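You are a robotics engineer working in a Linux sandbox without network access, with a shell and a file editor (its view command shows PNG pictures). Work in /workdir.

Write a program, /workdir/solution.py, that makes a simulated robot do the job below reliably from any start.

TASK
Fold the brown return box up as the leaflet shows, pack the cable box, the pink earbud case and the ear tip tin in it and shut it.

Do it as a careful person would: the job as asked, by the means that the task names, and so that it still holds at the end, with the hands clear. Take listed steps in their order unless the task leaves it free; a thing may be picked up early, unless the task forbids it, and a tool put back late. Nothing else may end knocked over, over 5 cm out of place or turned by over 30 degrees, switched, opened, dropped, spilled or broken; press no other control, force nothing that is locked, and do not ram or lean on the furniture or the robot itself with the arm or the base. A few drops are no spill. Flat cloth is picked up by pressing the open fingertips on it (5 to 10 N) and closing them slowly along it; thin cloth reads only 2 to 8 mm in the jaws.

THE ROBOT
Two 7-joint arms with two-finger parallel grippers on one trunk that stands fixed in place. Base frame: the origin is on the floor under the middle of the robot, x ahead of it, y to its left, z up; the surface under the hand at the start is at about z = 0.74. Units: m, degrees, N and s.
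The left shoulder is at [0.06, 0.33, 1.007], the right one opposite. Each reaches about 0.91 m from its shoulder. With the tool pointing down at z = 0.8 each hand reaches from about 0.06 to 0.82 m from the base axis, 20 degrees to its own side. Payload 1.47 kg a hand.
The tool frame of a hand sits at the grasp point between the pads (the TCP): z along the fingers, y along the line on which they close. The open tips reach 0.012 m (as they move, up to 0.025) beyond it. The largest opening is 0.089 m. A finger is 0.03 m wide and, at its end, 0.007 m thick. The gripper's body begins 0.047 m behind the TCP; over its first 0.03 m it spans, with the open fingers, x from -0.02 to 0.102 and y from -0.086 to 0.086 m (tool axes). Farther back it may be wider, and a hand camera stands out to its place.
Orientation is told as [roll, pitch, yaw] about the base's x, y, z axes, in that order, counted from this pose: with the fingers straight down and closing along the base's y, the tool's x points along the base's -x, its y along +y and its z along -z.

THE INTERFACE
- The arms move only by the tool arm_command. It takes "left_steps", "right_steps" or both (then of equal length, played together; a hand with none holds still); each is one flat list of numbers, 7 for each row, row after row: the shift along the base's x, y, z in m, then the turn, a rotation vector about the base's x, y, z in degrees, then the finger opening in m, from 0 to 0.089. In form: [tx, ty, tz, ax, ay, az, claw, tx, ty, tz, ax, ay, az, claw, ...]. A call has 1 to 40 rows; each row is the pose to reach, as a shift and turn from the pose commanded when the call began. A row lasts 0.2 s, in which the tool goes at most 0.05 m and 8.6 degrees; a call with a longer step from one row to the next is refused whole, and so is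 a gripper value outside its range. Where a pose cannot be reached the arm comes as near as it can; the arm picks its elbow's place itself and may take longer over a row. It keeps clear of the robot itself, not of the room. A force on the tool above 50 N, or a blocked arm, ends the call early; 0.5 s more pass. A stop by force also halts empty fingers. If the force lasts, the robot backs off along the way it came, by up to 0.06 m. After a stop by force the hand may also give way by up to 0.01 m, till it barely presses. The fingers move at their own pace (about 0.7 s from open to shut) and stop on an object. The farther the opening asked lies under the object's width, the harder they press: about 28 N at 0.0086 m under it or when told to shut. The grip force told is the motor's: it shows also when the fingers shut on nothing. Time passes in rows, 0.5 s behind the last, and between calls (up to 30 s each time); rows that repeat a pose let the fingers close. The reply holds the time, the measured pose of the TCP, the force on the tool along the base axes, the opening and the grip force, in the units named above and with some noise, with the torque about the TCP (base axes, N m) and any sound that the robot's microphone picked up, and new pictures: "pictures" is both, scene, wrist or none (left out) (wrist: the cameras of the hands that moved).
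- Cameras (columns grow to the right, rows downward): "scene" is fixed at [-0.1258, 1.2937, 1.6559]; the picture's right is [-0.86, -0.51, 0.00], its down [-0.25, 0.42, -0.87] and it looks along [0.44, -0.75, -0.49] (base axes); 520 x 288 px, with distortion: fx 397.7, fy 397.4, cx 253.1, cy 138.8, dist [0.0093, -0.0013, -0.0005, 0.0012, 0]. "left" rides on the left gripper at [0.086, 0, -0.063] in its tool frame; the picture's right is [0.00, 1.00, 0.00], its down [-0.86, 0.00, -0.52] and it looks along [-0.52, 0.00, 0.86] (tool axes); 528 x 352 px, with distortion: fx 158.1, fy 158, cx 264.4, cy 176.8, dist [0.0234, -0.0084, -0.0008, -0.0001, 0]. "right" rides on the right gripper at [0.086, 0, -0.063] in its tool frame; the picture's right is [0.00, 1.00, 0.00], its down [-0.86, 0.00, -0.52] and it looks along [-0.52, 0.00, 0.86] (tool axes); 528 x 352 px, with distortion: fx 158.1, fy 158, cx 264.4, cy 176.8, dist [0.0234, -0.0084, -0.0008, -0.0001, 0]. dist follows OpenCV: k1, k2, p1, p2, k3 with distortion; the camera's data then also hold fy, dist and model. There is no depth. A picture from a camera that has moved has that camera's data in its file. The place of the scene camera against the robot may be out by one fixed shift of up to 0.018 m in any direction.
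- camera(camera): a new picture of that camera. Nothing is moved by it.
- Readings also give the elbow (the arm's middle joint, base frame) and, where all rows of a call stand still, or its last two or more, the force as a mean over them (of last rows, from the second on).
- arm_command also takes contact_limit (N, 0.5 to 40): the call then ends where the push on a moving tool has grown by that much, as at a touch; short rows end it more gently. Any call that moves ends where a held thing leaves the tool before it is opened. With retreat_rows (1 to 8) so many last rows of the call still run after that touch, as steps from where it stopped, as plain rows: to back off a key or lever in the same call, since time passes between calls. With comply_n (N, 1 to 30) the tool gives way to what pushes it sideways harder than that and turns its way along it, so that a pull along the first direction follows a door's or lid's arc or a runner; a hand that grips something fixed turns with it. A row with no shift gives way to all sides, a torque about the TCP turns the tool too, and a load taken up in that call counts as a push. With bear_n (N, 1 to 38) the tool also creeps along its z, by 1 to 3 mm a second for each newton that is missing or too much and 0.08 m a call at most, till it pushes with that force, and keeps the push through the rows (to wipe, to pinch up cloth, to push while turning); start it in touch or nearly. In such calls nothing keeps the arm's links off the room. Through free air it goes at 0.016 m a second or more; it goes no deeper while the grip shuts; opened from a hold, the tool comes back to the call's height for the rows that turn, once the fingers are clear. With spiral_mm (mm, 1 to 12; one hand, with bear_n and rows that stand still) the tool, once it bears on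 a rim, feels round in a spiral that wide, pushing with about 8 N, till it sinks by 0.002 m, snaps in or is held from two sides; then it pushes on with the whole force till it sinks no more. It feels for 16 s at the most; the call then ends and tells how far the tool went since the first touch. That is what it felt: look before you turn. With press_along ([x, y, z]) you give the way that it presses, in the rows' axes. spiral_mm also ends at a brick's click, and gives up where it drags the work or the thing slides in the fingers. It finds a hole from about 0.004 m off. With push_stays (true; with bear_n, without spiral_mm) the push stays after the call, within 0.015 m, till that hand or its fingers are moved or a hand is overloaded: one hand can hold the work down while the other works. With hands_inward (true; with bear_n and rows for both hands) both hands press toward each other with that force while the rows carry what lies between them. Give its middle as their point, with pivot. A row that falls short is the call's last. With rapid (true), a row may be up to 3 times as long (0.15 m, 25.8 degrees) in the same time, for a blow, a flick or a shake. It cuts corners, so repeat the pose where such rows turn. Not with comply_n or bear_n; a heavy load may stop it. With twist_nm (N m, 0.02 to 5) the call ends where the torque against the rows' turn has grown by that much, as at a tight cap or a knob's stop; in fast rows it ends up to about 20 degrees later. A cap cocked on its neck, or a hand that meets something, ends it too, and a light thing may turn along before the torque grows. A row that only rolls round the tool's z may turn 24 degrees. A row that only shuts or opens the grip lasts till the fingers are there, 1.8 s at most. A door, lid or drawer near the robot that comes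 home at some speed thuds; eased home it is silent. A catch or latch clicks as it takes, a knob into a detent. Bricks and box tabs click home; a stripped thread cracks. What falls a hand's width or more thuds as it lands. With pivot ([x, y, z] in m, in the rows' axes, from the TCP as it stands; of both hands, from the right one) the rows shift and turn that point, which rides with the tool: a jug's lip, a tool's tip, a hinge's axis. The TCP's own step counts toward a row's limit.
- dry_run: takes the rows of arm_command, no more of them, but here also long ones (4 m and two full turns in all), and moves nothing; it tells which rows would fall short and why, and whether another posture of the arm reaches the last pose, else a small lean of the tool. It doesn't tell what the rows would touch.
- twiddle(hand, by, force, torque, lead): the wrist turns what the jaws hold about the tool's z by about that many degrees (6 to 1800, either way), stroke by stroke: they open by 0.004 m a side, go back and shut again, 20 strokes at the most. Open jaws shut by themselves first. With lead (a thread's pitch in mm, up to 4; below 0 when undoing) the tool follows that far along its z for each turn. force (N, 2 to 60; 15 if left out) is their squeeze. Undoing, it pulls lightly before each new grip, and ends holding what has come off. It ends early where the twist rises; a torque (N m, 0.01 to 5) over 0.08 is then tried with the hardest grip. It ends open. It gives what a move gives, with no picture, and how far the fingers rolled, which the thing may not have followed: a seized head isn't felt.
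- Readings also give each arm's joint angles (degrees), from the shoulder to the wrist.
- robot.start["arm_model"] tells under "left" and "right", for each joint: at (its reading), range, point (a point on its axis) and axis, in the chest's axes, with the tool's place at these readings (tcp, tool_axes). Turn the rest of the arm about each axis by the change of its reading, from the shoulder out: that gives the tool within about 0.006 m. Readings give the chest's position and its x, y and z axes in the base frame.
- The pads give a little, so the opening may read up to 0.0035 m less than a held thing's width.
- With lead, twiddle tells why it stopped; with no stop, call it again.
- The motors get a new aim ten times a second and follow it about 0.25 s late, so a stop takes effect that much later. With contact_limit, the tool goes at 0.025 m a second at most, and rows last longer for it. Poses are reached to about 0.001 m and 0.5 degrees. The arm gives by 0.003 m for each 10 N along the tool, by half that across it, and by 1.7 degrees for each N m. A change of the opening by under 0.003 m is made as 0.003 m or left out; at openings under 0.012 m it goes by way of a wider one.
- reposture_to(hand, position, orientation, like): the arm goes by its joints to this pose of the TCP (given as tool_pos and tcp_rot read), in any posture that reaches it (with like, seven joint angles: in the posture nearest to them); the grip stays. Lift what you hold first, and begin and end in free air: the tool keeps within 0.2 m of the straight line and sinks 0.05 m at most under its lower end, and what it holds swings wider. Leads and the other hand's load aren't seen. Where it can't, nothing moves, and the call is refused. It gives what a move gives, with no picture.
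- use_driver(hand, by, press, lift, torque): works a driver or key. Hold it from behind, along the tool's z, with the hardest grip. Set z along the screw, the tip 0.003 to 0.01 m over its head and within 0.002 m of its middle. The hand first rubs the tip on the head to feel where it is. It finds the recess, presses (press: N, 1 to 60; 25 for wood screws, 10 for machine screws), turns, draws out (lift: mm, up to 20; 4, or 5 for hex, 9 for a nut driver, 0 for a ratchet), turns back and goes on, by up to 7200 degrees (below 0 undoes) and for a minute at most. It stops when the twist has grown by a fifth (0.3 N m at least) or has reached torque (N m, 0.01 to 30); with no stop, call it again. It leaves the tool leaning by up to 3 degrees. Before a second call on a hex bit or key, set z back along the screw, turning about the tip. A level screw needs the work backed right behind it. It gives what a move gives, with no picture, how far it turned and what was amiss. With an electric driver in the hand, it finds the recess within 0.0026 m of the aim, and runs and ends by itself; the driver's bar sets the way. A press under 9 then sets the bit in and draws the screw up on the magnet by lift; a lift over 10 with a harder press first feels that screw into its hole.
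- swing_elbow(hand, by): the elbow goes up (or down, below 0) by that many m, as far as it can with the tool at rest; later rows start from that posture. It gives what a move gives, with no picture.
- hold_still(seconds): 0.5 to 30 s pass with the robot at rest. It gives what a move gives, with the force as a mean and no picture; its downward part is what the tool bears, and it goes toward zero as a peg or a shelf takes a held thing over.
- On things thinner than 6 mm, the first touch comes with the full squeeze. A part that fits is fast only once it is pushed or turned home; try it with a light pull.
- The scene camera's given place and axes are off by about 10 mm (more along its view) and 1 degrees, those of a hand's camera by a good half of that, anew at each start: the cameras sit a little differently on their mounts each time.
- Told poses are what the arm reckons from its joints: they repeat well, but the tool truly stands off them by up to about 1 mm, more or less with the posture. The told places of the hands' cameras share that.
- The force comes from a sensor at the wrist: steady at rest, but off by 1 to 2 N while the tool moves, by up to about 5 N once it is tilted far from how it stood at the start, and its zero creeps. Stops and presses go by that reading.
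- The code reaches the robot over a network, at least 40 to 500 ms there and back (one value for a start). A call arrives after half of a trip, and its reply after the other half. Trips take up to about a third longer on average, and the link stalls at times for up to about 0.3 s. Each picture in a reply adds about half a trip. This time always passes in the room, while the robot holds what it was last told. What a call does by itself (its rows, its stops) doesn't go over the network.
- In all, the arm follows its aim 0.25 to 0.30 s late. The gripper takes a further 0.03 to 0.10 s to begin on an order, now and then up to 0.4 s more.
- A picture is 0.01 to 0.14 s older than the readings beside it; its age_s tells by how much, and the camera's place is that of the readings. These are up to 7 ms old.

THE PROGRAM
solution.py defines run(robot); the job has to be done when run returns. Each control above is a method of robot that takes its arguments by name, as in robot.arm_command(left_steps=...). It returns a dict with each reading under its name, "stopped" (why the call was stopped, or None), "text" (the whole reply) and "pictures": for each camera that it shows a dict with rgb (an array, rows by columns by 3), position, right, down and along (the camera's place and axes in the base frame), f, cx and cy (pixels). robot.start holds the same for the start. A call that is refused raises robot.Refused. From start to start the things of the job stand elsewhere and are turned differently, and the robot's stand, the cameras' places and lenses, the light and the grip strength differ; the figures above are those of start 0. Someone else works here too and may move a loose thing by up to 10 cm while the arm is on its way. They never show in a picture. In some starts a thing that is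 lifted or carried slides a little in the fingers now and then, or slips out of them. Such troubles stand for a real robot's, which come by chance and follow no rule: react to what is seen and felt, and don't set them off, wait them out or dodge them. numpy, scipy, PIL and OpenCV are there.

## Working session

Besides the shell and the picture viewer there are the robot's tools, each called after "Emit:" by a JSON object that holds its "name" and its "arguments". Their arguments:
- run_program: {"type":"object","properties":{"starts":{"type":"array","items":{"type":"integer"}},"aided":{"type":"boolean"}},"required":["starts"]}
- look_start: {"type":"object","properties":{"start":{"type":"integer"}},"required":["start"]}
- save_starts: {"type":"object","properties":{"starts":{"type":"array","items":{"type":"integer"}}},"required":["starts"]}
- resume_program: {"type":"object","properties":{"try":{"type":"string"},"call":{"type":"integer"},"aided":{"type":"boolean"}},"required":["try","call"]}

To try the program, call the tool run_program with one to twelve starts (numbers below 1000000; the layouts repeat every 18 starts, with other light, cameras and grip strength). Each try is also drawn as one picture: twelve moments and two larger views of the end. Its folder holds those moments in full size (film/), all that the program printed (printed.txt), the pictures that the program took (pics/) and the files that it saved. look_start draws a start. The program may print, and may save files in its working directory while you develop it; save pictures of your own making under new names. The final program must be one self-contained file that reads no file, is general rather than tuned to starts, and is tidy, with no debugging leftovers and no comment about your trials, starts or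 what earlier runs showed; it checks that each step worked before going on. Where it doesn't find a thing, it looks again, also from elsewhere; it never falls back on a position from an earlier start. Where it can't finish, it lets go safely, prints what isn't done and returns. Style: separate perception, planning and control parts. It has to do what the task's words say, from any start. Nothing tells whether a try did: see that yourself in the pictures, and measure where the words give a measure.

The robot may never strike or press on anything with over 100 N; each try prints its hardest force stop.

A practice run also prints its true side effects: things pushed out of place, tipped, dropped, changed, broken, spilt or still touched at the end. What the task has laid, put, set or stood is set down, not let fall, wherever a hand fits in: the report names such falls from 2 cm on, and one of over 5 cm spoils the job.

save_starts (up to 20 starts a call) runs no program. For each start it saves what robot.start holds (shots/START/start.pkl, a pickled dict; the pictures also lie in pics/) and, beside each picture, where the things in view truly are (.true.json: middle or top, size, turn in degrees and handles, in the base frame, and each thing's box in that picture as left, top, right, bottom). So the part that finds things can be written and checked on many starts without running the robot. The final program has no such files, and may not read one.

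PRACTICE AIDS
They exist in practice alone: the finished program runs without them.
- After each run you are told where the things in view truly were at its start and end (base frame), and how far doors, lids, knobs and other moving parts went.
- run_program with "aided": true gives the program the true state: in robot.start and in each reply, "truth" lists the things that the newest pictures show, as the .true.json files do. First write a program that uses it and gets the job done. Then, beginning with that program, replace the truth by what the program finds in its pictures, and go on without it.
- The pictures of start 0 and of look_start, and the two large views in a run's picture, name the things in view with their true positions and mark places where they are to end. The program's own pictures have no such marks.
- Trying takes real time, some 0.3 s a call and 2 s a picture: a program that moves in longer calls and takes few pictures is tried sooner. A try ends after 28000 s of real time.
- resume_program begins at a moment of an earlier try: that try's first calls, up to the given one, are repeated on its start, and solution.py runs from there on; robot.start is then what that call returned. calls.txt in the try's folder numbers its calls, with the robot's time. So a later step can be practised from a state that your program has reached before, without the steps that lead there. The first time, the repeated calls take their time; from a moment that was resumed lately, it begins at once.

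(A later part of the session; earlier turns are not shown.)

```bash
cd /workdir && cat src/e_job.py
```

```text
# ======================================================================================
# The job
# ======================================================================================

def doubt(panel, angles):
    return [{panel: float(angle)} for angle in angles]


def panel_doubt(panel):
    return doubt(panel, range(0, 95, 9))


def ear_doubt(side, end):
    return doubt(f"{side} {end} ear", range(-45, 100, 9))


def side_doubts(side):
    return [panel_doubt(f"{side} side"), ear_doubt(side, "front"), ear_doubt(side, "back")]


def walls(front, top, inner):
    return {"front wall": front, "wall top": top, "inner wall": inner}


def tray(tipped, back_wall):
    return {"tipped": tipped, "back wall": back_wall}


UPRIGHT_DOUBTS = [doubt(f"{side} side", (72, 80, 88)) for side in HANDS]
LATCHED = walls(90, 82, 98)
STRAIGHT_WALL = [walls(0, 0, 0), walls(0, 4, 11), walls(0, 10, 4), walls(25, 11, 4), walls(44, 11, 4)]
BENT_WALL = [walls(front, *rest) for front in (15, 30, 45, 60) for rest in ((25, 30), (42, 45), (52, 62))]
TRAY_DOUBT = [tray(a, 0) for a in (28, 34, 40, 46)] + [tray(0, a) for a in (0, 25, 33, 41, 50)]
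OPEN_LID = doubt("back wall", (25, 33, 41, 50))
BENT_LID = [{"back wall": back, "lid": lid} for back, lid in ((40, 0), (50, 15), (50, 48), (70, 48), (87, 92))]
SHUT = {"back wall": 87, "lid": 92, "flap": 90, "left wing": 90, "right wing": 90}


class Job:
    """The steps of the leaflet and the packing, each with its check."""

    def __init__(self, robot):
        self.arms = Arms(robot)
        self.box = self.site = self.desk = self.free = self.holding = None
        self.crosswise = False
        self.things, self.packed = {}, set()

    def steps(self):
        return [("find the box and the things", self.survey),
                ("raise the right side", partial(self.raise_side, "right")),
                ("raise the left side", partial(self.raise_side, "left")),
                ("lay the box crosswise", self.lay_crosswise),
                ("fold the back ears in", partial(self.fold_ears, "back")),
                ("fold the front ears in", partial(self.fold_ears, "front")),
                ("raise the front wall", self.raise_front_wall),
                ("lock the inner wall", self.lock_inner_wall),
                ("crease the back wall", self.tip_tray),
                ("fold the left wing", partial(self.fold_wing, "left")),
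                ("fold the right wing", partial(self.fold_wing, "right")),
                ("fold the flap", self.fold_flap),
                ("raise the back wall", self.lower_tray),
                *((f"pack the {name}", partial(self.pack, name)) for name in PACKING),
                ("shut the lid", self.shut_lid)]

    def attempt(self, name, step, tries=6):
        for count in range(tries):
            try:
                if count:
                    self.withdraw()
                    self.look_around()
                step()
                return True
            except (Trouble, ValueError) as trouble:
                print(f"{name}: {trouble}")
        return False

    # ---- moving in the box's axes

    def go(self, hand, path, **options):
        return self.arms.move({hand: [self.box.pose(pose) for pose in path]}, **options)

    def go_both(self, left, right, **options):
        """Both hands get rows, so that one that only presses keeps its push."""
        paths = {hand: [self.box.pose(pose) for pose in path] or [self.arms.aim[hand]]
                 for hand, path in zip(HANDS, (left, right))}
        self.arms.move(paths, **options)

    def travel_height(self):
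        return max(165.0, max(face[..., 2].max() for face in self.box.faces().values()) + 75)

    def travel(self, hand, pose):
        if self.arms.twisted(hand):
            self.go_home(hand)
        self.arms.travel(hand, pose, self.travel_height())

    def fly(self, hand, pose):
        self.travel(hand, self.box.pose(pose))

    def go_home(self, hand, *busy):
        pose = home(hand, self.box.y, self.arms.aim[OTHER[hand]].p[1], *busy)
        twisted = self.arms.twisted(hand)
        self.arms.travel(hand, pose, self.travel_height())
        if twisted or self.arms.twisted(hand):
            self.arms.move({hand: [pose + 80 * Z]})
            self.arms.unwind(hand, pose + 80 * Z)

    def release(self):
        if self.holding:
            hand, self.holding = self.holding[0], None
            self.go_home(hand)

    def withdraw(self):
        """Let go of whatever the jaws hold and take both hands away."""
        self.holding = None
        for hand in sorted(HANDS, key=lambda hand: -self.arms.pose(hand).p[2]):
            self.arms.let_go(hand)
            self.arms.move({hand: [self.arms.aim[hand] + max(120 - self.arms.aim[hand].p[2], 10) * Z]}, pace=20)
        if self.box:
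            for hand in HANDS:
                self.go_home(hand)

    # ---- looking

    def sweep_views(self):
        """Pairs of pictures of the desk, each from other places."""
        for x, y, yaw in ((560, 165, 180), (480, 185, 90), (440, 230, 180), (520, 260, 135), (420, 150, 200)):
            self.arms.move({hand: transit(hand, self.arms.aim[hand], hover(x, s * y - 15, s * yaw, 270), 0)
                            for hand, s in SIGN.items()})
            yield [self.arms.look(hand) for hand in HANDS]

    def survey(self):
        """Find the blank and the things, learn how the cameras sit, and plan where to work."""
        pictures = self.arms.reply["pictures"]
        views = [self.arms.view(hand, pictures[hand]) for hand in HANDS if hand in pictures]
        for hand in HANDS:
            self.arms.unwind(hand, hover(430, 240 * SIGN[hand], 180, 280))
        for pair in self.sweep_views():
            views = views[-4:] + pair
            if len(views) < 6:
                continue
            guess = search_box(views, Box(500, 0, 0), np.arange(0, 360, 5))
            box, quality = fit_box(views, guess, calibrate=True, spans=(10, 6, 3, 2.5))
            for view in views:
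                view.mask_robot()
            things = [find_thing(views, thing) for thing in THINGS]
            if quality > 0.8 and all(things):
                self.box, self.things = box, {thing.name: thing for thing in things}
                self.desk = DeskMap(views, box, things)
                self.site = choose_site(self.desk)
                self.free = keep_free(box, self.site, sides_done=False)
                return
        raise Trouble("they are not all in sight")

    def look_around(self):
        """Find the box and the things again, wherever they have got to."""
        if self.box is None:
            return
        missing, best = set(self.things) - self.packed, (self.box, 0.45)
        for pair in self.sweep_views():
            fits = [locate_box(view, self.box, []) for view in pair]
            best = max(best, *fits, key=lambda fit: fit[1])
            missing -= self.note_things(pair, 450)
            if best[1] > 0.6 and not missing:
                break
        self.box = best[0]
        for hand in HANDS:
            self.go_home(hand)

    def sight(self, views, name, within):
        """A thing as these pictures show it, on the free desk and not too far from where it was."""
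        thing = self.things[name]
        return find_thing(views, thing,
                          lambda foot: np.linalg.norm(foot - thing.foot) < within and self.desk.room(foot) > 8)

    def note_things(self, views, within=130):
        """Follow things that have moved; gives the names of all that were seen."""
        seen = {name: self.sight(views, name, 130 if name in self.packed else within) for name in self.things}
        for name, found in seen.items():
            if found and np.linalg.norm(found.foot - self.things[name].foot) > 12:
                self.things[name] = found
        return {name for name, found in seen.items() if found}

    def observe(self, hand, *doubts):
        """Look at the box from where the hand is; gives how far it was from where it was known."""
        view = self.arms.look(hand)
        box, quality = locate_box(view, self.box, doubts)
        if quality < 0.45:
            raise Trouble("the box does not look as it should")
        moved, self.box = self.box.offset(box), box
        self.note_things([view])
        return moved

    def inspect(self, hand, lookout, *doubts):
        for _ in range(3):
            self.fly(hand, lookout)
            if self.observe(hand, *doubts) < 20:
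                return
        raise Trouble("the box does not stay where it is")

    def expect(self, panel, least):
        if self.box.fold(panel) < least:
            raise Trouble(f"the {panel} stands at {self.box.fold(panel):.0f} degrees only")

    # ---- making room and holding the box down

    def in_the_way(self):
        return [name for name, thing in self.things.items()
                if self.free is not None and DESK_GRID.read(self.free, thing.hull()).min() < 4]

    def clear_things(self):
        for _ in range(6):
            if not self.in_the_way():
                return
            self.release()
            self.park(self.in_the_way()[0], self.free)
        raise Trouble("things are in the way")

    def restore_order(self):
        """Take things out of the way, and put the box back if it has been pushed off its site."""
        self.clear_things()
        if self.crosswise and self.box.offset(self.site) > 45 and self.box.fold("tipped") < 10:
            self.lay_crosswise()

    def prepare(self, hand, lookout, hold, *doubts):
        """Have the other hand hold the box down, and see the box from this one."""
        other = OTHER[hand]
        for _ in range(4):
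            self.restore_order()
            if self.holding != (other, *hold.p):
                self.release()
                self.go_home(hand)
                self.fly(other, hold + 70 * Z)
                self.fly(hand, lookout)
                if self.observe(hand, *doubts) > 12 or self.in_the_way():
                    self.go_home(hand)
                    self.go_home(other)
                    continue
                self.holding = (other, *hold.p)
                self.go(other, way_down(hold, self.box), pace=20, rest=0)
                self.arms.press(other, self.box.pose(hold))
            self.fly(hand, lookout)
            if self.observe(hand, *doubts) < 12 and not self.in_the_way():
                return
            self.go_home(hand)
            self.release()
        raise Trouble("the box does not stay where it is")

    # ---- folding

    def push_on(self, hand, crease):
        return self.arms.force(hand) @ self.box.axes @ crease.way

    def curl_edge(self, hand, crease, top=40):
        """Feel for the desk and the panel's edge and curl it up.  Gives the crease as felt."""
        self.fly(hand, crease.at_edge(7) + 70 * Z)
        rise = self.arms.feel_desk(hand, self.box.pose(crease.at_edge(7)))
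        crease = crease.shifted((rise - 0.5) * Z)
        self.go(hand, [crease.at_edge(2), crease.at_edge(-4.5)], pace=1.5, rest=2)
        pose, aim = self.arms.pose(hand), self.arms.aim[hand]
        held_back = (pose.p - aim.p) @ self.box.axes @ crease.way + (pose.opening - aim.opening) / 2
        crease = crease.shifted((held_back - 4.5) * crease.way)
        compliance = give(hand, self.box, crease.hinge)
        self.go(hand, crease.curl(compliance, 0), pace=2, rest=2)
        missing = crease.PUSH - self.push_on(hand, crease)
        deeper = crease.shifted(-0.8 * np.clip(missing, -3, 5) * crease.way)
        self.go(hand, deeper.curl(compliance, 0) * 2 + deeper.curl(compliance, top), pace=3, rest=2)
        caught = self.push_on(hand, crease) > 4
        self.go(hand, crease.let_go(), pace=6)
        if not caught:
            raise Trouble("the finger slid off the edge")
        return crease

    def fold_panel(self, hand, panel, crease, top, lean, dwell, spread=False):
        """Fold a panel over and hold it there for `dwell` seconds, so that the crease sets."""
        if self.box.fold(panel) < 25:
            crease = self.curl_edge(hand, crease)
        else:
            self.fly(hand, crease.let_go()[-1] + 70 * Z)
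            self.go(hand, crease.let_go()[-1:], pace=20)
        if not self.go(hand, crease.hook(), pace=4, rest=0, contact_limit=8.0):
            raise Trouble(f"the finger did not get under the {panel}")
        self.go(hand, crease.fold_over(top, lean), pace=7, rest=2)
        self.arms.wait(0.4 * dwell)
        self.arms.make_up(hand, 0.4)
        self.arms.wait(0.6 * dwell)
        self.go(hand, crease.leave(top, lean, spread), pace=12, rest=0)
        self.box = self.box.folded({panel: top / 2})

    def raise_side(self, side):
        lookout, panel = hover(60, 160 * SIGN[side], 180), f"{side} side"
        self.free = keep_free(self.box, self.site, sides_done=False)
        if side == "left" and choose_side_place(self.box, self.site) is not self.box:
            self.carry_box(choose_side_place(self.box, self.site))
        self.prepare(side, lookout, side_holder(OTHER[side], self.box), panel_doubt(panel))
        self.fold_panel(side, panel, SIDES[side], 165, 12, dwell=7, spread=True)
        self.inspect(side, lookout, *side_doubts(side))
        self.expect(panel, 60)

    def carry_box(self, goal):
        """Take the blank by its right side and lay it down elsewhere."""
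        lookout = hover(60, -130, 180)
        self.clear_things()
        self.release()
        self.go_home("left")
        self.inspect("right", lookout, *side_doubts("right"))
        if self.box.offset(goal) < 20:
            return
        if self.in_the_way():
            raise Trouble("a thing has been put in the way")
        lean = np.clip(90 - self.box.fold("right side"), 4, 25)
        self.fly("right", side_grip(lean, 44) + 70 * Z)
        if not self.go("right", [side_grip(lean, 44)], pace=20, contact_limit=10.0):
            raise Trouble("a finger met the side")
        self.arms.squeeze("right", 0)
        if not self.arms.grips("right", CARD, 2):
            raise Trouble("the jaws missed the side")
        lifted = side_grip(25, 0) + 30 * Z
        self.go("right", [lifted], pace=10, turn=4, carrying=True)
        places = box_way(self.box, goal)
        try:
            self.arms.move({"right": [place.pose(lifted) for place in places]}, pace=18, turn=6, carrying=True)
        finally:
            self.box = nearest_place(places, lifted, self.arms.pose("right"))
        self.go("right", [side_grip(6, 0) + 12 * Z], pace=10, turn=4, rest=0, carrying=True)
        rise = self.arms.set_down("right", self.box.pose(side_grip(0, 0)), depth=3)
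        self.go("right", [side_grip(0, 0) + rise * Z, side_grip(0, 36) + rise * Z], rest=2)
        self.box = self.box.folded({"right side": 86})
        self.inspect("right", lookout, *side_doubts("right"))
        if self.box.offset(goal) > 20:
            raise Trouble("the blank slid in the jaws")

    def lay_crosswise(self):
        self.free = keep_free(self.box, self.site, sides_done=True)
        self.carry_box(self.site)
        self.free, self.crosswise = keep_free(self.box, self.box, sides_done=True), True

    def fold_ears(self, end):
        hand, way = ("left", -1) if end == "front" else ("right", 1)
        lookout = hover(130 * way, 20, -90)
        doubts = [ear_doubt(side, end) for side in HANDS] + UPRIGHT_DOUBTS
        self.prepare(hand, lookout, end_holder(OTHER[hand]), *doubts)
        for side in HANDS:
            if self.box.fold(f"{side} {end} ear") < 65:
                sweep, back = ear_sweep(side, way)
                self.fly(hand, sweep[0])
                self.go(hand, sweep, pace=10, rest=0)
                self.arms.wait(3.5)
                self.go(hand, back, pace=15, rest=0)
        self.inspect(hand, lookout, *doubts)
        for side in HANDS:
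            self.expect(f"{side} {end} ear", 65)

    def raise_front_wall(self):
        lookout = hover(-130, 20, -90)
        self.prepare("left", lookout, end_holder("right"), STRAIGHT_WALL)
        for side in HANDS:
            nudge = side_nudge(side)
            self.fly("left", nudge[0])
            self.go("left", nudge, pace=12, rest=2)
            self.go("left", nudge[::-1], pace=20, rest=0)
            self.box = self.box.folded({f"{side} side": 88})
        hook, lift, away = front_wall_lift(self.curl_edge("left", INNER_WALL, top=45))
        if not self.go("left", hook, pace=4, rest=0, contact_limit=8.0):
            raise Trouble("the finger did not get under the inner wall")
        self.go("left", lift, pace=6, rest=2)
        self.go("left", away, pace=10, rest=0)
        self.box = self.box.folded(walls(44, 11, 4))
        self.inspect("left", lookout, STRAIGHT_WALL)
        self.expect("front wall", 25)

    def lock_inner_wall(self):
        bent = self.box.fold("wall top") + self.box.fold("inner wall") > 45
        if self.holding is None:
            self.prepare("left", hover(-130, 20, -90), end_holder("right"),
                         BENT_WALL + [LATCHED] if bent else STRAIGHT_WALL)
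        clicks = self.arms.clicks
        approach, roll = inner_wall_roll(bent)
        self.fly("left", approach[0])
        self.go("left", approach, pace=20, rest=0)
        self.box = self.box.folded(walls(45, 52, 62))
        self.go("left", roll, pace=5)
        self.arms.wait(2.0)
        if not any(self.pinch_walls() for _ in range(3)):
            raise Trouble("the inner wall does not close on the ears")
        self.go("left", [wall_pinch(0, 9), hover(-58, 0, -90, 14, 30)], rest=2)
        self.go("left", [hover(-58, 0, -90, 70, 30), hover(-58, 0, -90, 70, 0)], pace=20, rest=2)
        for v, depth in ((0, 5), (50, 7), (-50, 7)):
            if self.arms.clicks < clicks + 2:
                self.go("left", [hover(-58, v, -90, 62, 0), hover(-58, v, -90, 57, 0)], rest=0)
                self.go("left", [hover(-58, v, -90, 53 - depth, 0)], pace=2)
                self.go("left", [hover(-58, v, -90, 62, 0)], rest=0)
        self.box = self.box.folded(LATCHED)
        self.go_home("left")
        self.holding = None
        self.inspect("right", hover(20, 20, -90), BENT_WALL + [LATCHED])
        self.expect("inner wall", 80)
        self.box = self.box.folded(LATCHED)

    def pinch_walls(self):
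        """Squeeze the inner wall home, drawing it up so that its tabs ride over the floor."""
        self.go("left", [wall_pinch(*row) for row in ((31, 12), (31, 5), (24, 5), (18, 6), (10, 8))], pace=3)
        for height in (9, 11, 13, 15):
            self.go("left", [wall_pinch(0, height)], rest=2)
            if 7 < self.arms.pose("left").opening < 10.8:
                return True
        return False

    def grip_front_wall(self, height):
        tipped = self.box.fold("tipped")
        astride = wall_grip(height, tipped, 40)
        self.fly("right", astride - 65 * astride.axes[:, 2])
        if not self.go("right", [astride], pace=20, contact_limit=10.0):
            raise Trouble("a finger met the front wall")
        self.arms.squeeze("right", 0)
        if not self.arms.grips("right", 9.5, 3):
            raise Trouble("the jaws missed the front wall")

    def swing_tray(self, height, start, end):
        path = [wall_grip(height, angle, 0) for angle in np.linspace(start, end, int(abs(end - start) / 10) + 2)]
        self.go("right", path, pace=15, turn=6, carrying=True)

    def let_tray_go(self, height, tipped):
        self.arms.squeeze("right", 34)
        astride = wall_grip(height, tipped, 34)
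        self.go("right", [astride - 60 * astride.axes[:, 2]], pace=20, rest=0)

    def tip_tray(self):
        """Crease the back wall by tipping the tray over it, and leave the lid lying flat."""
        lookout = hover(20, 20, -90)
        self.restore_order()
        self.inspect("right", lookout, TRAY_DOUBT)
        self.grip_front_wall(18)
        self.swing_tray(18, self.box.fold("tipped"), 91)
        self.arms.wait(2.0)
        self.swing_tray(18, 91, 38)
        self.let_tray_go(18, 38)
        self.box = self.box.folded(tray(38, 0))
        self.inspect("right", hover(60, 20, -90, 170), TRAY_DOUBT)
        self.expect("tipped", 25)
        self.box = self.box.folded({"back wall": 0})

    def hold_lid(self, lookout, panel):
        doubts = [panel_doubt(panel)] if self.holding else [TRAY_DOUBT, panel_doubt(panel)]
        self.prepare("right", lookout, LID_HOLDER, *doubts)
        self.box = self.box.folded(tray(38, 0))

    def fold_wing(self, side):
        lookout, panel = hover(260, 110 * SIGN[side], 180), f"{side} wing"
        self.hold_lid(lookout, panel)
        self.fold_panel("right", panel, WINGS[side], 165, 12, dwell=2.5)
        self.inspect("right", lookout, panel_doubt(panel))
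        self.expect(panel, 65)

    def fold_flap(self):
        lookout = hover(310, 20, -90)
        self.hold_lid(lookout, "flap")
        self.fold_panel("right", "flap", FLAP, 104, 30, dwell=1.5)
        self.inspect("right", lookout, panel_doubt("flap"))
        self.expect("flap", 32)

    def lower_tray(self):
        """Set the tray back on its floor, which lifts the back wall and the lid."""
        lookout = hover(20, 20, -90, 180)
        self.go_home("right")
        self.release()
        self.free = None
        self.inspect("right", lookout, TRAY_DOUBT)
        if self.box.fold("tipped") > 10:
            self.grip_front_wall(26)
            self.swing_tray(26, self.box.fold("tipped"), 0)
            self.let_tray_go(26, 0)
            self.box = self.box.folded(tray(0, 35))
            self.inspect("right", lookout, TRAY_DOUBT)
        self.expect("back wall", 15)
        self.box = self.box.folded({"tipped": 0})

    # ---- handling the things

    def obstacles(self, name):
        return Obstacles(self.desk, self.box, [thing for thing in self.things.values() if thing.name != name])

    def sight_closely(self, hand, name, above):
        """Look at a thing from a pose above it and, since glare can hide it, from both sides of that."""
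        self.travel(hand, above)
        found = self.sight([self.arms.look(hand)], name, 150)
        for side in (1, -1):
            if found is None:
                self.travel(hand, above + 80 * side * above.axes[:, 1] + (self.travel_height() - above.p[2]) * Z)
                found = self.sight([self.arms.look(hand)], name, 150)
                self.travel(hand, above)
        if found is None:
            raise Trouble(f"the {name} is not where it was")
        return found

    def pick(self, hand, name, wanted_span=None):
        """Look at a thing from close by and grip it.  Gives the hand's pose and the span between the jaws."""
        for _ in range(4):
            thing = self.things[name]
            grip, span = choose_grip(hand, thing, wanted_span, self.obstacles(name))
            self.go_home(OTHER[hand], thing.y)
            found = self.things[name] = self.sight_closely(hand, name, grip.opened(WIDE) + 82 * Z)
            turn = 0 if thing.round else wrap(found.yaw - thing.yaw, period=180)
            if np.linalg.norm(found.foot - thing.foot) < 15 and abs(turn) < 20:
                break
        else:
            raise Trouble(f"the {name} does not stay where it is")
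        grip = grip.turned(spin(Z, turn), thing.foot) + (found.foot - thing.foot)
        self.arms.move({hand: [grip + 55 * Z, grip + 25 * Z]}, pace=25)
        if not self.arms.move({hand: [grip]}, pace=5, contact_limit=5.0):
            raise Trouble(f"a finger met the {name}")
        self.arms.squeeze(hand, span - 9)
        if not self.arms.grips(hand, span, 4.5):
            raise Trouble(f"the jaws missed the {name}")
        return grip.opened(span - 9), span

    def put(self, hand, name, way, pose, span):
        """Carry a thing along a way and set it down; gives how far above the pose it stood."""
        try:
            self.arms.move({hand: way}, pace=25, carrying=True)
            if not self.arms.grips(hand, span, 4.5):
                raise Trouble(f"the {name} slipped out of the jaws")
            rise = self.arms.set_down(hand, pose)
        finally:
            self.things[name] = held_thing(self.things[name], self.arms.pose(hand), span)
        self.arms.squeeze(hand, span + 7)
        self.arms.move({hand: [self.arms.aim[hand] + 50 * Z]}, pace=15, rest=0)
        return rise

    def park(self, name, free):
        """Move a thing to where it is out of the way, and in plain reach."""
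        thing = self.things[name]
        others = [other for other in self.things.values() if other is not thing]
        hands = [hand for hand in HANDS if in_plain_reach(hand, thing.foot)] or [nearer_hand(thing.foot)]
        hand, _ = choose_parking(hands, thing, others, self.desk, free)
        grip, span = self.pick(hand, name)
        thing = self.things[name]
        _, spot = choose_parking([hand], thing, others, self.desk, free)
        there = grip + (spot - thing.foot)
        self.go_home(OTHER[hand], thing.y, spot[1])
        self.put(hand, name, way_across(hand, grip, there, Obstacles(self.desk, self.box, [])), there, span)

    def look_into_tray(self, hand):
        self.go_home(OTHER[hand])
        self.inspect(hand, hover(0, 20, -90, 180), OPEN_LID)

    def pack(self, name):
        """Lay a thing in its place.  One that has fallen into the tray stays there only if the jaws cannot get at it."""
        self.packed.discard(name)
        self.look_into_tray(nearer_hand(self.things[name].foot))
        thing, obstacles = self.things[name], self.obstacles(name)
        if not lies_packed(thing, self.box) or can_grip(thing, None, obstacles):
            if not (in_plain_reach(nearer_hand(thing.foot), thing.foot)
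                    and can_grip(thing, packing_span(thing), obstacles)):
                self.park(name, keep_free(self.box, self.box, sides_done=True))
            hand = nearer_hand(self.things[name].foot)
            grip, span = self.pick(hand, name, packing_span(thing))
            way, slot = way_into_tray(hand, self.things[name], grip, self.box, obstacles)
            rise = self.put(hand, name, way, slot, span)
            self.look_into_tray(hand)
            if rise + thing.height > 44 or not lies_packed(self.things[name], self.box):
                raise Trouble(f"the {name} does not lie well in the tray")
        self.packed.add(name)

    # ---- shutting

    def shut_lid(self):
        """The right hand swings the lid over; the left one steadies the tray, then tucks the flap in."""
        tried = "lid" in self.box.folds
        self.go_home("right")
        self.inspect("left", hover(-70, 20, -90, 180), BENT_LID if tried else OPEN_LID)
        for name in PACKING:
            if not tried and not lies_packed(self.things[name], self.box):
                self.pack(name)
                raise Trouble(f"the {name} had to be packed again")
        start = min(self.box.fold("back wall"), 60)
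        seat = front_pusher(-63, 53, x=-3)
        steady = seat - give("left", self.box, seat.p) @ [-2, 0, 14]
        self.fly("left", seat + [-20, 0, 50])
        self.fly("right", under_lid(start) + [28, 0, 95])
        self.go_both([seat + 4 * Z], [under_lid(start) + 20 * X], pace=25)
        self.go_both([steady], [], pace=5, rest=2)
        self.box = self.box.folded(BENT_LID[2])
        rising = [under_lid(angle) for angle in np.linspace(start, 85, 6)]
        self.go_both([], rising + [on_lid(88).opened(70)] + [on_lid(gape) for gape in (80, 70, 62, 55)], pace=12)
        self.go_both([seat, front_pusher(-63, 53, 38, -14), front_pusher(-63, 46, 42)], [], pace=4)
        self.go_both([], [on_lid(gape) for gape in (48, 42, 35, 28, 25)], pace=4)
        self.go_both([front_pusher(-70, 47, 42), front_pusher(-105, 60, 40), front_pusher(-108, 100)], [], pace=15)
        self.go_both([on_flap(25, 35, 45)] + [on_flap(25, fold) for fold in (45, 60, 75, 90, 100, 107)], [], pace=5)
        self.go_both([front_pusher(-48, 65)], [on_lid(17)], pace=3)
        self.go_both([front_pusher(-75, 68), front_pusher(-120, 110)], [], pace=12, rest=0)
        self.go_both([], [on_lid(10, 28), on_lid(4, 22), on_lid(1, 18)], pace=4, rest=2)
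        borne_up = self.arms.pose("right").p[2] - self.arms.aim["right"].p[2]
        lifted = on_lid(0, 18).opened(86)
        self.go("right", [lifted + 4 * Z, lifted + [20, 0, 90]], pace=10, rest=0)
        if borne_up > 6:
            raise Trouble("the lid does not go down")
        self.go_home("right")
        self.fly("left", hover(0, 60, -90, 170))
        view = self.arms.look("left")
        box, quality = locate_box(view, self.box.folded(SHUT), [])
        if quality < 0.3 or view.stray_card(box) > 0.08:
            raise Trouble("the lid has not stayed shut")
        self.box = box


def run(robot):
    job = Job(robot)
    steps = job.steps()
    for index, (name, step) in enumerate(steps):
        if not job.attempt(name, step):
            print("Not done:", "; ".join(name for name, _ in steps[index:]))
            break
    if not job.attempt("take the hands away", job.withdraw, tries=1):
        print("Not done: take the hands away")
```

```bash
cd /workdir && cat src/c_planning.py
```

```text
# ======================================================================================
# Planning: ways for the hands, and places for the box and the things
# ======================================================================================

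def hover(u, v, yaw, height=150.0, opening=WIDE):
    return tips_at([u, v, height], facing(yaw), opening)


def home(hand, *busy):
    """A place to wait, well to the hand's own side of some values of y."""
    return hover(430, SIGN[hand] * np.clip(max(SIGN[hand] * y for y in busy) + 290, 200, 460), 180, 180)


def stretch(hand, pose):
    return np.linalg.norm(wrist(pose) - shoulder(hand))


def within_reach(hand, poses):
    return all(stretch(hand, pose) < 690 and wrist(pose)[0] > 250 for pose in poses)


def hand_yaw(hand, pose):
    """The yaw, counted within the range that the last joint of this arm covers."""
    return wrap(pose.yaw(), 150 * SIGN[hand])


def transit(hand, start, goal, height):
    """Up to a height, across, and down, turning the way that the wrist allows."""
    yaws = np.array([hand_yaw(hand, pose) for pose in (start, goal)])
    leans = np.array([Rotation.from_matrix(pose.axes @ facing(yaw).T).as_rotvec()
                      for pose, yaw in zip((start, goal), yaws)])
    first, last = (pose + max(height - pose.p[2], 0) * Z for pose in (start, goal))
    path = [first]
    for share in np.linspace(0, 1, int(np.ptp(yaws) // 23) + 2)[1:]:
        blend = np.array([1 - share, share])
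        axes = Rotation.from_rotvec(blend @ leans).as_matrix() @ facing(blend @ yaws)
        path.append(replace(first.toward(last, share), axes=axes))
    return path + [goal]


def cut_into_rows(paths, pace, turn):
    """Paths of one or two hands, played together, in steps no longer than pace and turn."""
    count = max(len(path) for path in paths.values())
    paths = {hand: path + path[-1:] * (count - len(path)) for hand, path in paths.items()}
    rows = []
    for k in range(count - 1):
        legs = {hand: path[k:k + 2] for hand, path in paths.items()}
        parts = max(max(np.linalg.norm(b.p - a.p) / pace, angle_between(a.axes, b.axes) / turn,
                        abs(b.opening - a.opening) / 30) for a, b in legs.values())
        for share in np.linspace(0, 1, max(int(np.ceil(parts - 1e-6)), 1) + 1)[1:]:
            rows.append({hand: a.toward(b, share) for hand, (a, b) in legs.items()})
    return rows


def outward(hand, point):
    """The level way from the shoulder to a point, and how far that is."""
    offset = (point - shoulder(hand)) * [1, 1, 0]
    return unit(offset), np.linalg.norm(offset)


def posture(hand, pose):
    """Joint angles much like those at which the arm has its elbow up over a pose."""
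    way, _ = outward(hand, pose.p)
    swing = -SIGN[hand] * np.degrees(np.arctan2(way[1], way[0]))
    return [float(swing), 5.0, 0.0, 105.0, 0.0, 70.0, float(SIGN[hand] * hand_yaw(hand, pose) - 180 + swing)]


def give(hand, box, point):
    """How far the fingertips give at a point of the box, in mm per N and the box's axes."""
    way, distance = outward(hand, box.point(point))
    way = way @ box.axes
    return (np.diag([0.7, 0.7, np.interp(distance, [300, 600], [0.37, 0.72])])
            + 0.28 * (np.outer(way, Z) + np.outer(Z, way)))


def holder(u, v, yaw, lean, toward):
    """Shut fingers that stand on the card and lean away from the other hand."""
    axes = facing(yaw, lean, toward)
    return tips_at([u, v, CARD + 0.3 + abs(axes[2, :2]) @ [15, 7]], axes)


def side_holder(hand, box):
    """Where this hand holds the blank down while the other one raises a side."""
    s = SIGN[hand]
    pose = holder(0, 40 * s, 180 + 45 * s, 20, cos(60) * X + sin(60) * s * Y)
    if within_reach(hand, [box.pose(pose)]):
        return pose
    own_end = np.sign(s * sin(box.yaw))
    return holder(50 * own_end, 20 * s, -90 * s, 38, own_end * X)


def end_holder(hand):
    """Where this hand holds the floor down while the other one works at the other end."""
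    return holder(-35 * SIGN[hand], 0, -90, 30, -SIGN[hand] * X)


LID_HOLDER = holder(133, 0, -90, 24, -X)


def way_down(hold, box):
    """To just above a holder's pose; if the lid stands up, on the arc that takes it down along."""
    if box.fold("back wall") < 10:
        return [hold + 22 * Z]
    return [hold + 66 * ((cos(angle) - 1) * X + sin(angle) * Z) for angle in (65, 50, 35, 20, 8)]


@dataclass(frozen=True)
class Crease:
    """A panel that lies flat on the desk, and the ways of the finger that folds it up.

    The pad of one finger presses on the panel's cut edge and curls it up.  That leaves the
    edge in the air, so the finger, leaning outward by `heel`, gets under it and folds the panel over.
    With a slant the hand leans along the crease as it comes over, away from the other hand."""
    hinge: np.ndarray
    way: np.ndarray
    length: float
    yaw: float
    slant: float = 0.0
    heel: float = 22.0

    OPENING = 44.0
    LEAN = 5.6
    PUSH = 10.5

    def pad(self, radius, angle, lean, opening=OPENING, rise=0.0):
        slant = self.slant * np.clip((angle - 60) / 60, 0, 1)
        point = self.hinge + radius * (cos(angle) * self.way + sin(angle) * Z) + (rise + 15 * sin(slant)) * Z
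        return pad_at(point, self.way, spin(Y, slant) @ facing(self.yaw, lean, self.way), opening)

    def shifted(self, shift):
        return replace(self, hinge=self.hinge + shift)

    def at_edge(self, gap):
        return self.pad(self.length + gap, 0, self.LEAN)

    def curl(self, compliance, top):
        """Follow the edge on its arc, aiming so far past it that the pad keeps its hold."""
        path = []
        for angle in np.arange(0, top + 1, 5):
            along = cos(angle) * self.way + sin(angle) * Z
            across = sin(angle) * self.way - cos(angle) * Z
            force = self.PUSH * along + 2.9 * min(1, angle / 14) * across
            lead = compliance @ force
            lead[2] = min(lead[2], lead[2] * min(1, 0.3 + angle / 5))
            path.append(self.pad(self.length - 0.3, angle, self.LEAN + angle / 5) - lead)
        return path

    def let_go(self):
        return [self.pad(self.length - 3, 30, 14), self.pad(self.length + 4, 22, (14 + self.heel) / 2),
                self.pad(self.length + 8, 0, self.heel, rise=3)]

    def hook(self):
        return [self.pad(self.length - 5, 0, self.heel, rise=3),
                *(self.pad(self.length - 6, angle, self.heel) for angle in (15, 30, 45))]

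    def fold_over(self, top, lean):
        """On to an angle well past the one wanted, since the card springs back."""
        return [self.pad(self.length - 9, angle, np.interp(angle, [60, top], [self.heel, lean]),
                         np.interp(angle, [60, 0.9 * top], [self.OPENING, 22]),
                         np.interp(angle, [60, 130, 170], [0, 1.5, 4]))
                for angle in np.linspace(60, top, 8)]

    def leave(self, top, lean, spread):
        """Back and away.  With `spread` the other finger leaves the panel leaning outward a little."""
        heel = self.heel - 2
        back = self.fold_over(top, lean)[-2:2:-1] + [self.pad(self.length - 6, 80, heel, 40)]
        back.append(self.pad(self.length - 6, 45, heel, 29) if spread else self.pad(self.length, 60, heel, 50))
        return back + [self.pad(self.length + 8, 45, heel, 60, rise) for rise in (0, 60)]


SIDES = {name: Crease(91.5 * s * Y, s * Y, 50.3, 180) for name, s in SIGN.items()}
WINGS = {"left": Crease(187 * X + 86.9 * Y, Y, 42.4, 180, slant=14),
         "right": Crease(187 * X - 86.9 * Y, -Y, 42.4, 180, slant=14, heel=15)}
FLAP = Crease(224.6 * X, X, 43.2, -90)
INNER_WALL = Crease(-111.5 * X, -X, 53.3, -90)


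def side_grip(lean, opening):
    """The jaws astride the raised right side, leaning outward with it."""
    axes = facing(180, lean, -Y)
    return tips_at(SIDES["right"].hinge + CARD / 2 * Z - 24 * axes[:, 2], axes, 4).opened(opening)


def ear_sweep(side, end):
    """Shut fingers swing an ear (end: -1 front, 1 back) from outside the box far into it.

    They lean so that only their tips touch: a push higher up would tilt the side and jam the ear."""
    axes = facing(-90, 20, end * X)

    def peg(angle, radius=42.0):
        clear = CARD / 2 + 7 * abs(sin(angle)) + 15 * abs(cos(angle))
        out, inward = radius * cos(angle) + clear * sin(angle), radius * sin(angle) - clear * cos(angle)
        return tips_at([end * (58.3 + out), SIGN[side] * (93 - inward), np.interp(angle, [60, 100], [9, 12])], axes)

    start = tips_at([end * 88, SIGN[side] * 172, 9], axes)
    sweep = [start + 65 * Z, start] + [peg(angle) for angle in range(-40, 161, 20)]
    return sweep, [peg(140), peg(120), peg(100), peg(80), peg(70), peg(70) + 65 * Z]


def side_nudge(side):
    """Shut fingers push a side from outside until it stands upright."""
    return [tips_at([-20, SIGN[side] * (v + 15), z], facing(-90))
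            for v, z in ((125, 75), (125, 36), (100, 36), (89.5, 36))]


def front_wall_lift(crease):
    """From under the curled edge of the inner wall until the front wall stands, and away."""
    wall = replace(crease, hinge=crease.hinge + 50 * X)
    hook = [wall.pad(111, 2, 22, WIDE)] + [wall.pad(r, a, 22, WIDE) for r, a in ((98.5, 2), (98, 10), (97, 20))]
    lift = ((96, 32, 22, 89), (94, 45, 22, 89), (85, 52, 22, 70), (70, 55, 22, 55), (52, 60, 22, 50),
            (43, 75, 18, 50), (42, 90, 10, 50))
    away = ((43, 70, 15, 60), (55, 45, 22, 80), (70, 35, 22, 89), (70, 35, 22, 89, 75))
    return hook, [wall.pad(*row) for row in lift], [wall.pad(*row) for row in away]


def inner_wall_roll(bent):
    """Push the walls up and over, then wipe the inner wall down close to its creases.

    A wall that is `bent` already is pushed low down, with the other finger out of its way."""
    def finger(side, u, z, lean, opening):
        return pad_at([u, 0, z], side * X, facing(-90, lean, -X), opening)

    if bent:
        over = [finger(-1, u, z, 22, WIDE) for u, z in ((-135, 100), (-135, 24), (-108, 30), (-85, 38), (-66, 43))]
    else:
        over = [finger(1, *row) for row in (
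            (-158, 120, 35, 0), (-158, 58, 35, 0), (-120, 60, 35, 0), (-95, 72, 32, 0), (-75, 82, 28, 0),
            (-55, 85, 24, 0), (-42, 83, 22, 0), (-36, 78, 22, 20), (-38, 68, 22, 50))]
    down = [finger(1, u, z, lean, (u + 63.5 + slack) / cos(lean)) for u, z, lean, slack in (
        (-40, 54, 22, 6), (-40, 47, 20, 0), (-40, 38, 16, 0), (-38, 27, 10, 0), (-36.3, 16, 4, 0))]
    return over[:2], over[2:] + down


def wall_pinch(opening, height):
    """One pad stays against the front wall while the other closes on the inner wall."""
    return pad_at([-63.5, 0, height], -X, facing(-90), max(opening, 9)).opened(opening)


def wall_grip(height, tipped, opening):
    """The jaws astride the finished front wall, with the tray tipped about its back crease."""
    return tips_at([-58.4, 0, height], facing(-90), 9).opened(opening).turned(spin(Y, tipped), BACK_HINGE)


def lid_pusher(u, z, lean=33.0, opening=60.0):
    """The right hand, with the outer corner of its leading fingertip at (u, z)."""
    return pad_at([u + 6.3 * cos(lean), 0, z - 6.3 * sin(lean)], -X, facing(-90, lean, X), opening)


def under_lid(angle):
    """The back of that finger under the far edge of the open lid."""
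    return lid_pusher(63.6 + 163 * cos(angle), 163 * sin(angle) - np.interp(angle, [36, 45, 85], [20, 22, 34]))


def on_lid(gape, lean=33.0):
    """That fingertip on the lid, while the other finger keeps the back wall from giving way."""
    off = max(0, 6.3 * sin(lean - gape))
    u, z = 61.6 - 76 * cos(gape) + off * sin(gape), 51.5 + 76 * sin(gape) + off * cos(gape)
    return lid_pusher(u, z, lean, 86 if gape > 20 else min(86, (64 - u) / cos(lean) - 6.3))


def front_pusher(u, z, lean=33.0, x=-15.0):
    """The shut left hand, with the upper edge of its fingertips at (u, z)."""
    return tips_at([u, 0, z], facing(0, lean, -X), x=x)


def on_flap(gape, fold, radius=33.0):
    return front_pusher(61.6 - 113 * cos(gape) - radius * cos(fold - gape),
                        51.5 + 113 * sin(gape) - radius * sin(fold - gape))


def areas(box, rectangles):
    """Outlines on the desk of rectangles (from u, to u, half width) about the box's middle line."""
    return [box.point([(u, v, 0) for u in (low, high) for v in (-half, half)]) for low, high, half in rectangles]


BLANK = ((-170, -116, 92), (-120, 222, 145), (222, 272, 86))
SIDE_WORK = ((-25, 25, 185),)
SITE_WORK = ((-170, 120, 145), (-212, -160, 25), (-110, 110, 192), (60, 280, 135), (162, 212, 172),
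             (260, 310, 25))


def choose_site(desk):
    """Where to fold the box: crosswise, front wall to the left, in reach of both hands."""
    def cost(site):
        left_end = desk.room(site.point([(-170, -95, 0), (-170, 95, 0), (-212, 0, 0)])).min()
        far_side = desk.room(site.point([(u, 187, 0) for u in (-90, 0, 90)])).min()
        flap_edge = desk.room(site.point([(274, 0, 0)]))[0]
        return (abs(site.x - 505) / 2 + abs(site.y - 25) + 10 * max(25 - left_end, 0) + 5 * max(28 - far_side, 0)
                + 5 * max(14 - flap_edge, 0))

    nearest = max(desk.front + 165, 475)
    return min((Box(nearest + dx, y, -90) for dx in range(0, 35, 5) for y in range(-50, 75, 5)), key=cost)


def choose_side_place(box, site):
    """Where to raise the left side: where the blank lies, if the hands can do it there."""
    crease = SIDES["left"]
    work = [box.pose(pose) for pose in crease.let_go() + crease.fold_over(165, 12)]
    return box if within_reach("left", work) else site.moved(-15, 0, 30)


def box_way(start, goal):
    """Places of the box on its way; it keeps off whatever stands behind its two ends."""
    def far_end(box):
        return np.vstack(areas(box, BLANK))[:, 0].max()

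    limit = max(far_end(start), far_end(goal))
    shift = np.array([goal.x - start.x, goal.y - start.y, wrap(goal.yaw - start.yaw)])
    places = [start.moved(*shift * [1 - (1 - share) ** 2, 1 - (1 - share) ** 2, share])
              for share in np.linspace(0, 1, 21)]
    return [place.moved(min(limit - far_end(place), 0), 0) for place in places]


def nearest_place(places, grip, hand_pose):
    """The place of a carried box that agrees best with where the hand is."""
    return min(places, key=lambda place: np.linalg.norm(place.pose(grip).p - hand_pose.p)
               + 2 * angle_between(place.pose(grip).axes, hand_pose.axes))


def keep_free(box, site, sides_done):
    """How far each cell of the desk lies from where the blank or a finger has yet to go."""
    outlines = areas(site, SITE_WORK)
    stops = [box, site]
    if not sides_done:
        stops.insert(1, choose_side_place(box, site))
        outlines += areas(stops[0], SIDE_WORK) + areas(stops[1], SIDE_WORK)
    for start, goal in zip(stops, stops[1:]):
        outlines += [outline for place in box_way(start, goal) for outline in areas(place, BLANK)]
    return DESK_GRID.distance(DESK_GRID.cover(outlines))


def nearer_hand(point):
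    return "left" if point[1] > 0 else "right"


def in_plain_reach(hand, point):
    """Whether a hand can take a thing from there with its fingers straight down."""
    return outward(hand, point)[1] < 680


def choose_parking(hands, thing, others, desk, free):
    """The nearest spot on the bare desk at which a thing is out of the way, and the hand that reaches it."""
    points = DESK_GRID.points
    radius = np.linalg.norm(thing.hull() - thing.foot, axis=1).max()
    shortfalls = [10 * (radius + 12 - free), radius + 32 - desk.to_unsafe, 290 - points[..., 0],
                  (90 - desk.to_clutter) / 30]
    shortfalls += [85 - np.linalg.norm(points - other.foot, axis=-1) for other in others]
    cost = np.linalg.norm(points - thing.foot, axis=-1) + 80 * sum(np.maximum(s, 0) for s in shortfalls)
    costs = []
    for hand in hands:
        distance = np.linalg.norm(points - shoulder(hand) * [1, 1, 0], axis=-1)
        costs.append(cost + 200 * np.maximum(abs(distance - 440) - 200, 0) + outward(hand, thing.foot)[1] / 2)
    which, *cell = np.unravel_index(np.argmin(costs), np.shape(costs))
    return hands[which], points[tuple(cell)]


class Obstacles:
    """The raised panels of the box, some of the things, and what else stands on the desk."""

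    def __init__(self, desk, box, things):
        points = [thing.hull() for thing in things]
        for face in box.faces().values():
            rim = np.linspace(face[0], np.roll(face[0], 1, axis=0), 14).reshape(-1, 3)
            points.append(np.linspace(rim, rim.mean(0), 6).reshape(-1, 3))
        points = np.vstack(points + [[(0, 0, 999)]])
        self.desk, self.tree = desk, cKDTree(points[points[:, 2] > 2 * CARD])

    def gap(self, poses):
        """How near a hand in these poses comes to the box and the things."""
        balls = np.vstack([hand_balls(pose) for pose in poses])
        return (self.tree.query(balls[:, :3])[0] - balls[:, 3]).min()

    def merit(self, poses):
        """The higher, the farther a hand in these poses stays from all of it."""
        balls = np.vstack([hand_balls(pose) for pose in poses])
        room = (self.desk.room(balls[:, :3]) + 0.45 * balls[:, 2] - 1.1 * balls[:, 3]).min()
        return min(self.gap(poses), 12) + min(room, 40) / 2


def wrist_strain(hand, poses):
    """Grows as the last joint leaves the middle of its range, and steeply near the ends."""
    roll = max(abs(posture(hand, pose)[6]) for pose in poses)
    return roll / 30 + max(roll - 150, 0)


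def grip_on(foot, yaw, span, opening, lean=0.0):
    """The jaws across a thing that stands at foot; they may lean about the line on which they close."""
    return tips_at(foot + (5.5 + 8 * abs(sin(lean))) * Z, facing(yaw) @ spin(Y, lean), span).opened(opening)


def choose_grip(hand, thing, span, obstacles):
    """The open jaws across a thing, turned so that they have most room.  Gives the span between them too.

    With no span asked for, they take the thing by its length or lean, if that is much better."""
    def turns(span):
        return range(0, 360, 30) if thing.round else (0, 180) if span == thing.width else (90, 270)

    def merit(option):
        grip, span, lean = option
        return (obstacles.merit([grip, grip + 40 * Z]) + (grip.opening - span) / 2 * (obstacles.gap([grip]) > 2)
                - wrist_strain(hand, [grip]) - max(stretch(hand, grip + 170 * Z) - 690, 0)
                - 0.7 * abs(lean) - 12 * (span != thing.width))

    spans, leans = ([span], [0]) if span else ([thing.width, thing.length], [0, -25, 25])
    return max(((grip_on(thing.foot, thing.yaw + turn, span, span + play, lean), span, lean)
                for span in spans for turn in turns(span) for lean in leans for play in (22, 10)), key=merit)[:2]


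def can_grip(thing, span, obstacles):
    grip, _ = choose_grip(nearer_hand(thing.foot), thing, span, obstacles)
    return obstacles.gap([grip]) > -2


def held_thing(thing, pose, span):
    """The thing where it is between the jaws of a hand."""
    x, y, _ = pose.p + finger_reach(span) * pose.axes[:, 2]
    return thing.at(x, y, pose.yaw() + 90 * (span != thing.width))


CARRY_HEIGHT = 32.0


def way_across(hand, grip, there, obstacles):
    """Straight from one place on the desk to another, as low as the box allows."""
    for height in (CARRY_HEIGHT, 80, 170):
        way = [grip + height * Z, there + height * Z]
        if obstacles.gap([row[hand] for row in cut_into_rows({hand: way}, 20, 30)]) > 18:
            break
    return way + [there + CARRY_HEIGHT * Z]


# For each thing: its place in the tray (u, v), and whether the jaws shut along u or along v.
PACKING = {CABLE_BOX.name: (4, 54, "u"), EARBUD_CASE.name: (4, -3, "v"), TIN.name: (2, -54, "u")}


def packing_span(thing):
    return thing.length if PACKING[thing.name][2] == "u" else thing.width


def lies_packed(thing, box):
    """Whether a thing lies in the tray and leaves room for the wings and the flap."""
    u, v, _ = box.local(thing.hull()).T
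    return u.min() > -45 and u.max() < 58 and abs(v).max() < 81


def way_into_tray(hand, thing, grip, box, obstacles):
    """Low over the desk and round the raised lid, then over the rim to the thing's place.

    Gives the way and the pose in which the thing stands on the tray's floor."""
    span, (slot_u, slot_v, along) = packing_span(thing), PACKING[thing.name]
    slots = [box.pose(grip_on(np.array([slot_u, slot_v, CARD]), yaw, span, grip.opening))
             for yaw in ((90, -90) if along == "u" else (0, 180))]
    u, v, _ = box.local(thing.foot)
    routes = [[(u, v), (np.clip(u, -110, 0), np.clip(v, -140, 140))]]
    if abs(u) < 60 and abs(v) < 90:
        routes = [[(u, v)]]
    elif u > 20:
        routes = [[(u, v), (u, side * lane), (50, side * lane), (10, side * 140)]
                  for side in (1, -1) for lane in (160, 180, 200, 220)]

    def way(route, slot, turn_at):
        stops = [replace(grip if k <= turn_at else slot, p=box.point([*spot, grip.p[2] + CARRY_HEIGHT]))
                 for k, spot in enumerate(route)]
        turn = transit(hand, stops[turn_at], replace(stops[turn_at], axes=slot.axes), 0)
        over = slot + 58 * Z
        return stops[:turn_at] + turn + stops[turn_at + 1:] + [replace(over, p=np.r_[stops[-1].p[:2], over.p[2]]), over]

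    def merit(option):
        poses = [row[hand] for row in cut_into_rows({hand: option[0]}, 30, 30)]
        overhang = max(obstacles.desk.front + 35 - min(pose.p[0] for pose in poses), 0)
        overreach = max(max(stretch(hand, pose) for pose in poses) - 675, 0)
        return obstacles.merit(poses) - overhang / 4 - overreach - len(poses) / 4 - wrist_strain(hand, poses)

    return max(((way(route, slot, turn_at), slot) for route in routes for slot in slots
                for turn_at in {0, len(route) - 1}), key=merit)
```

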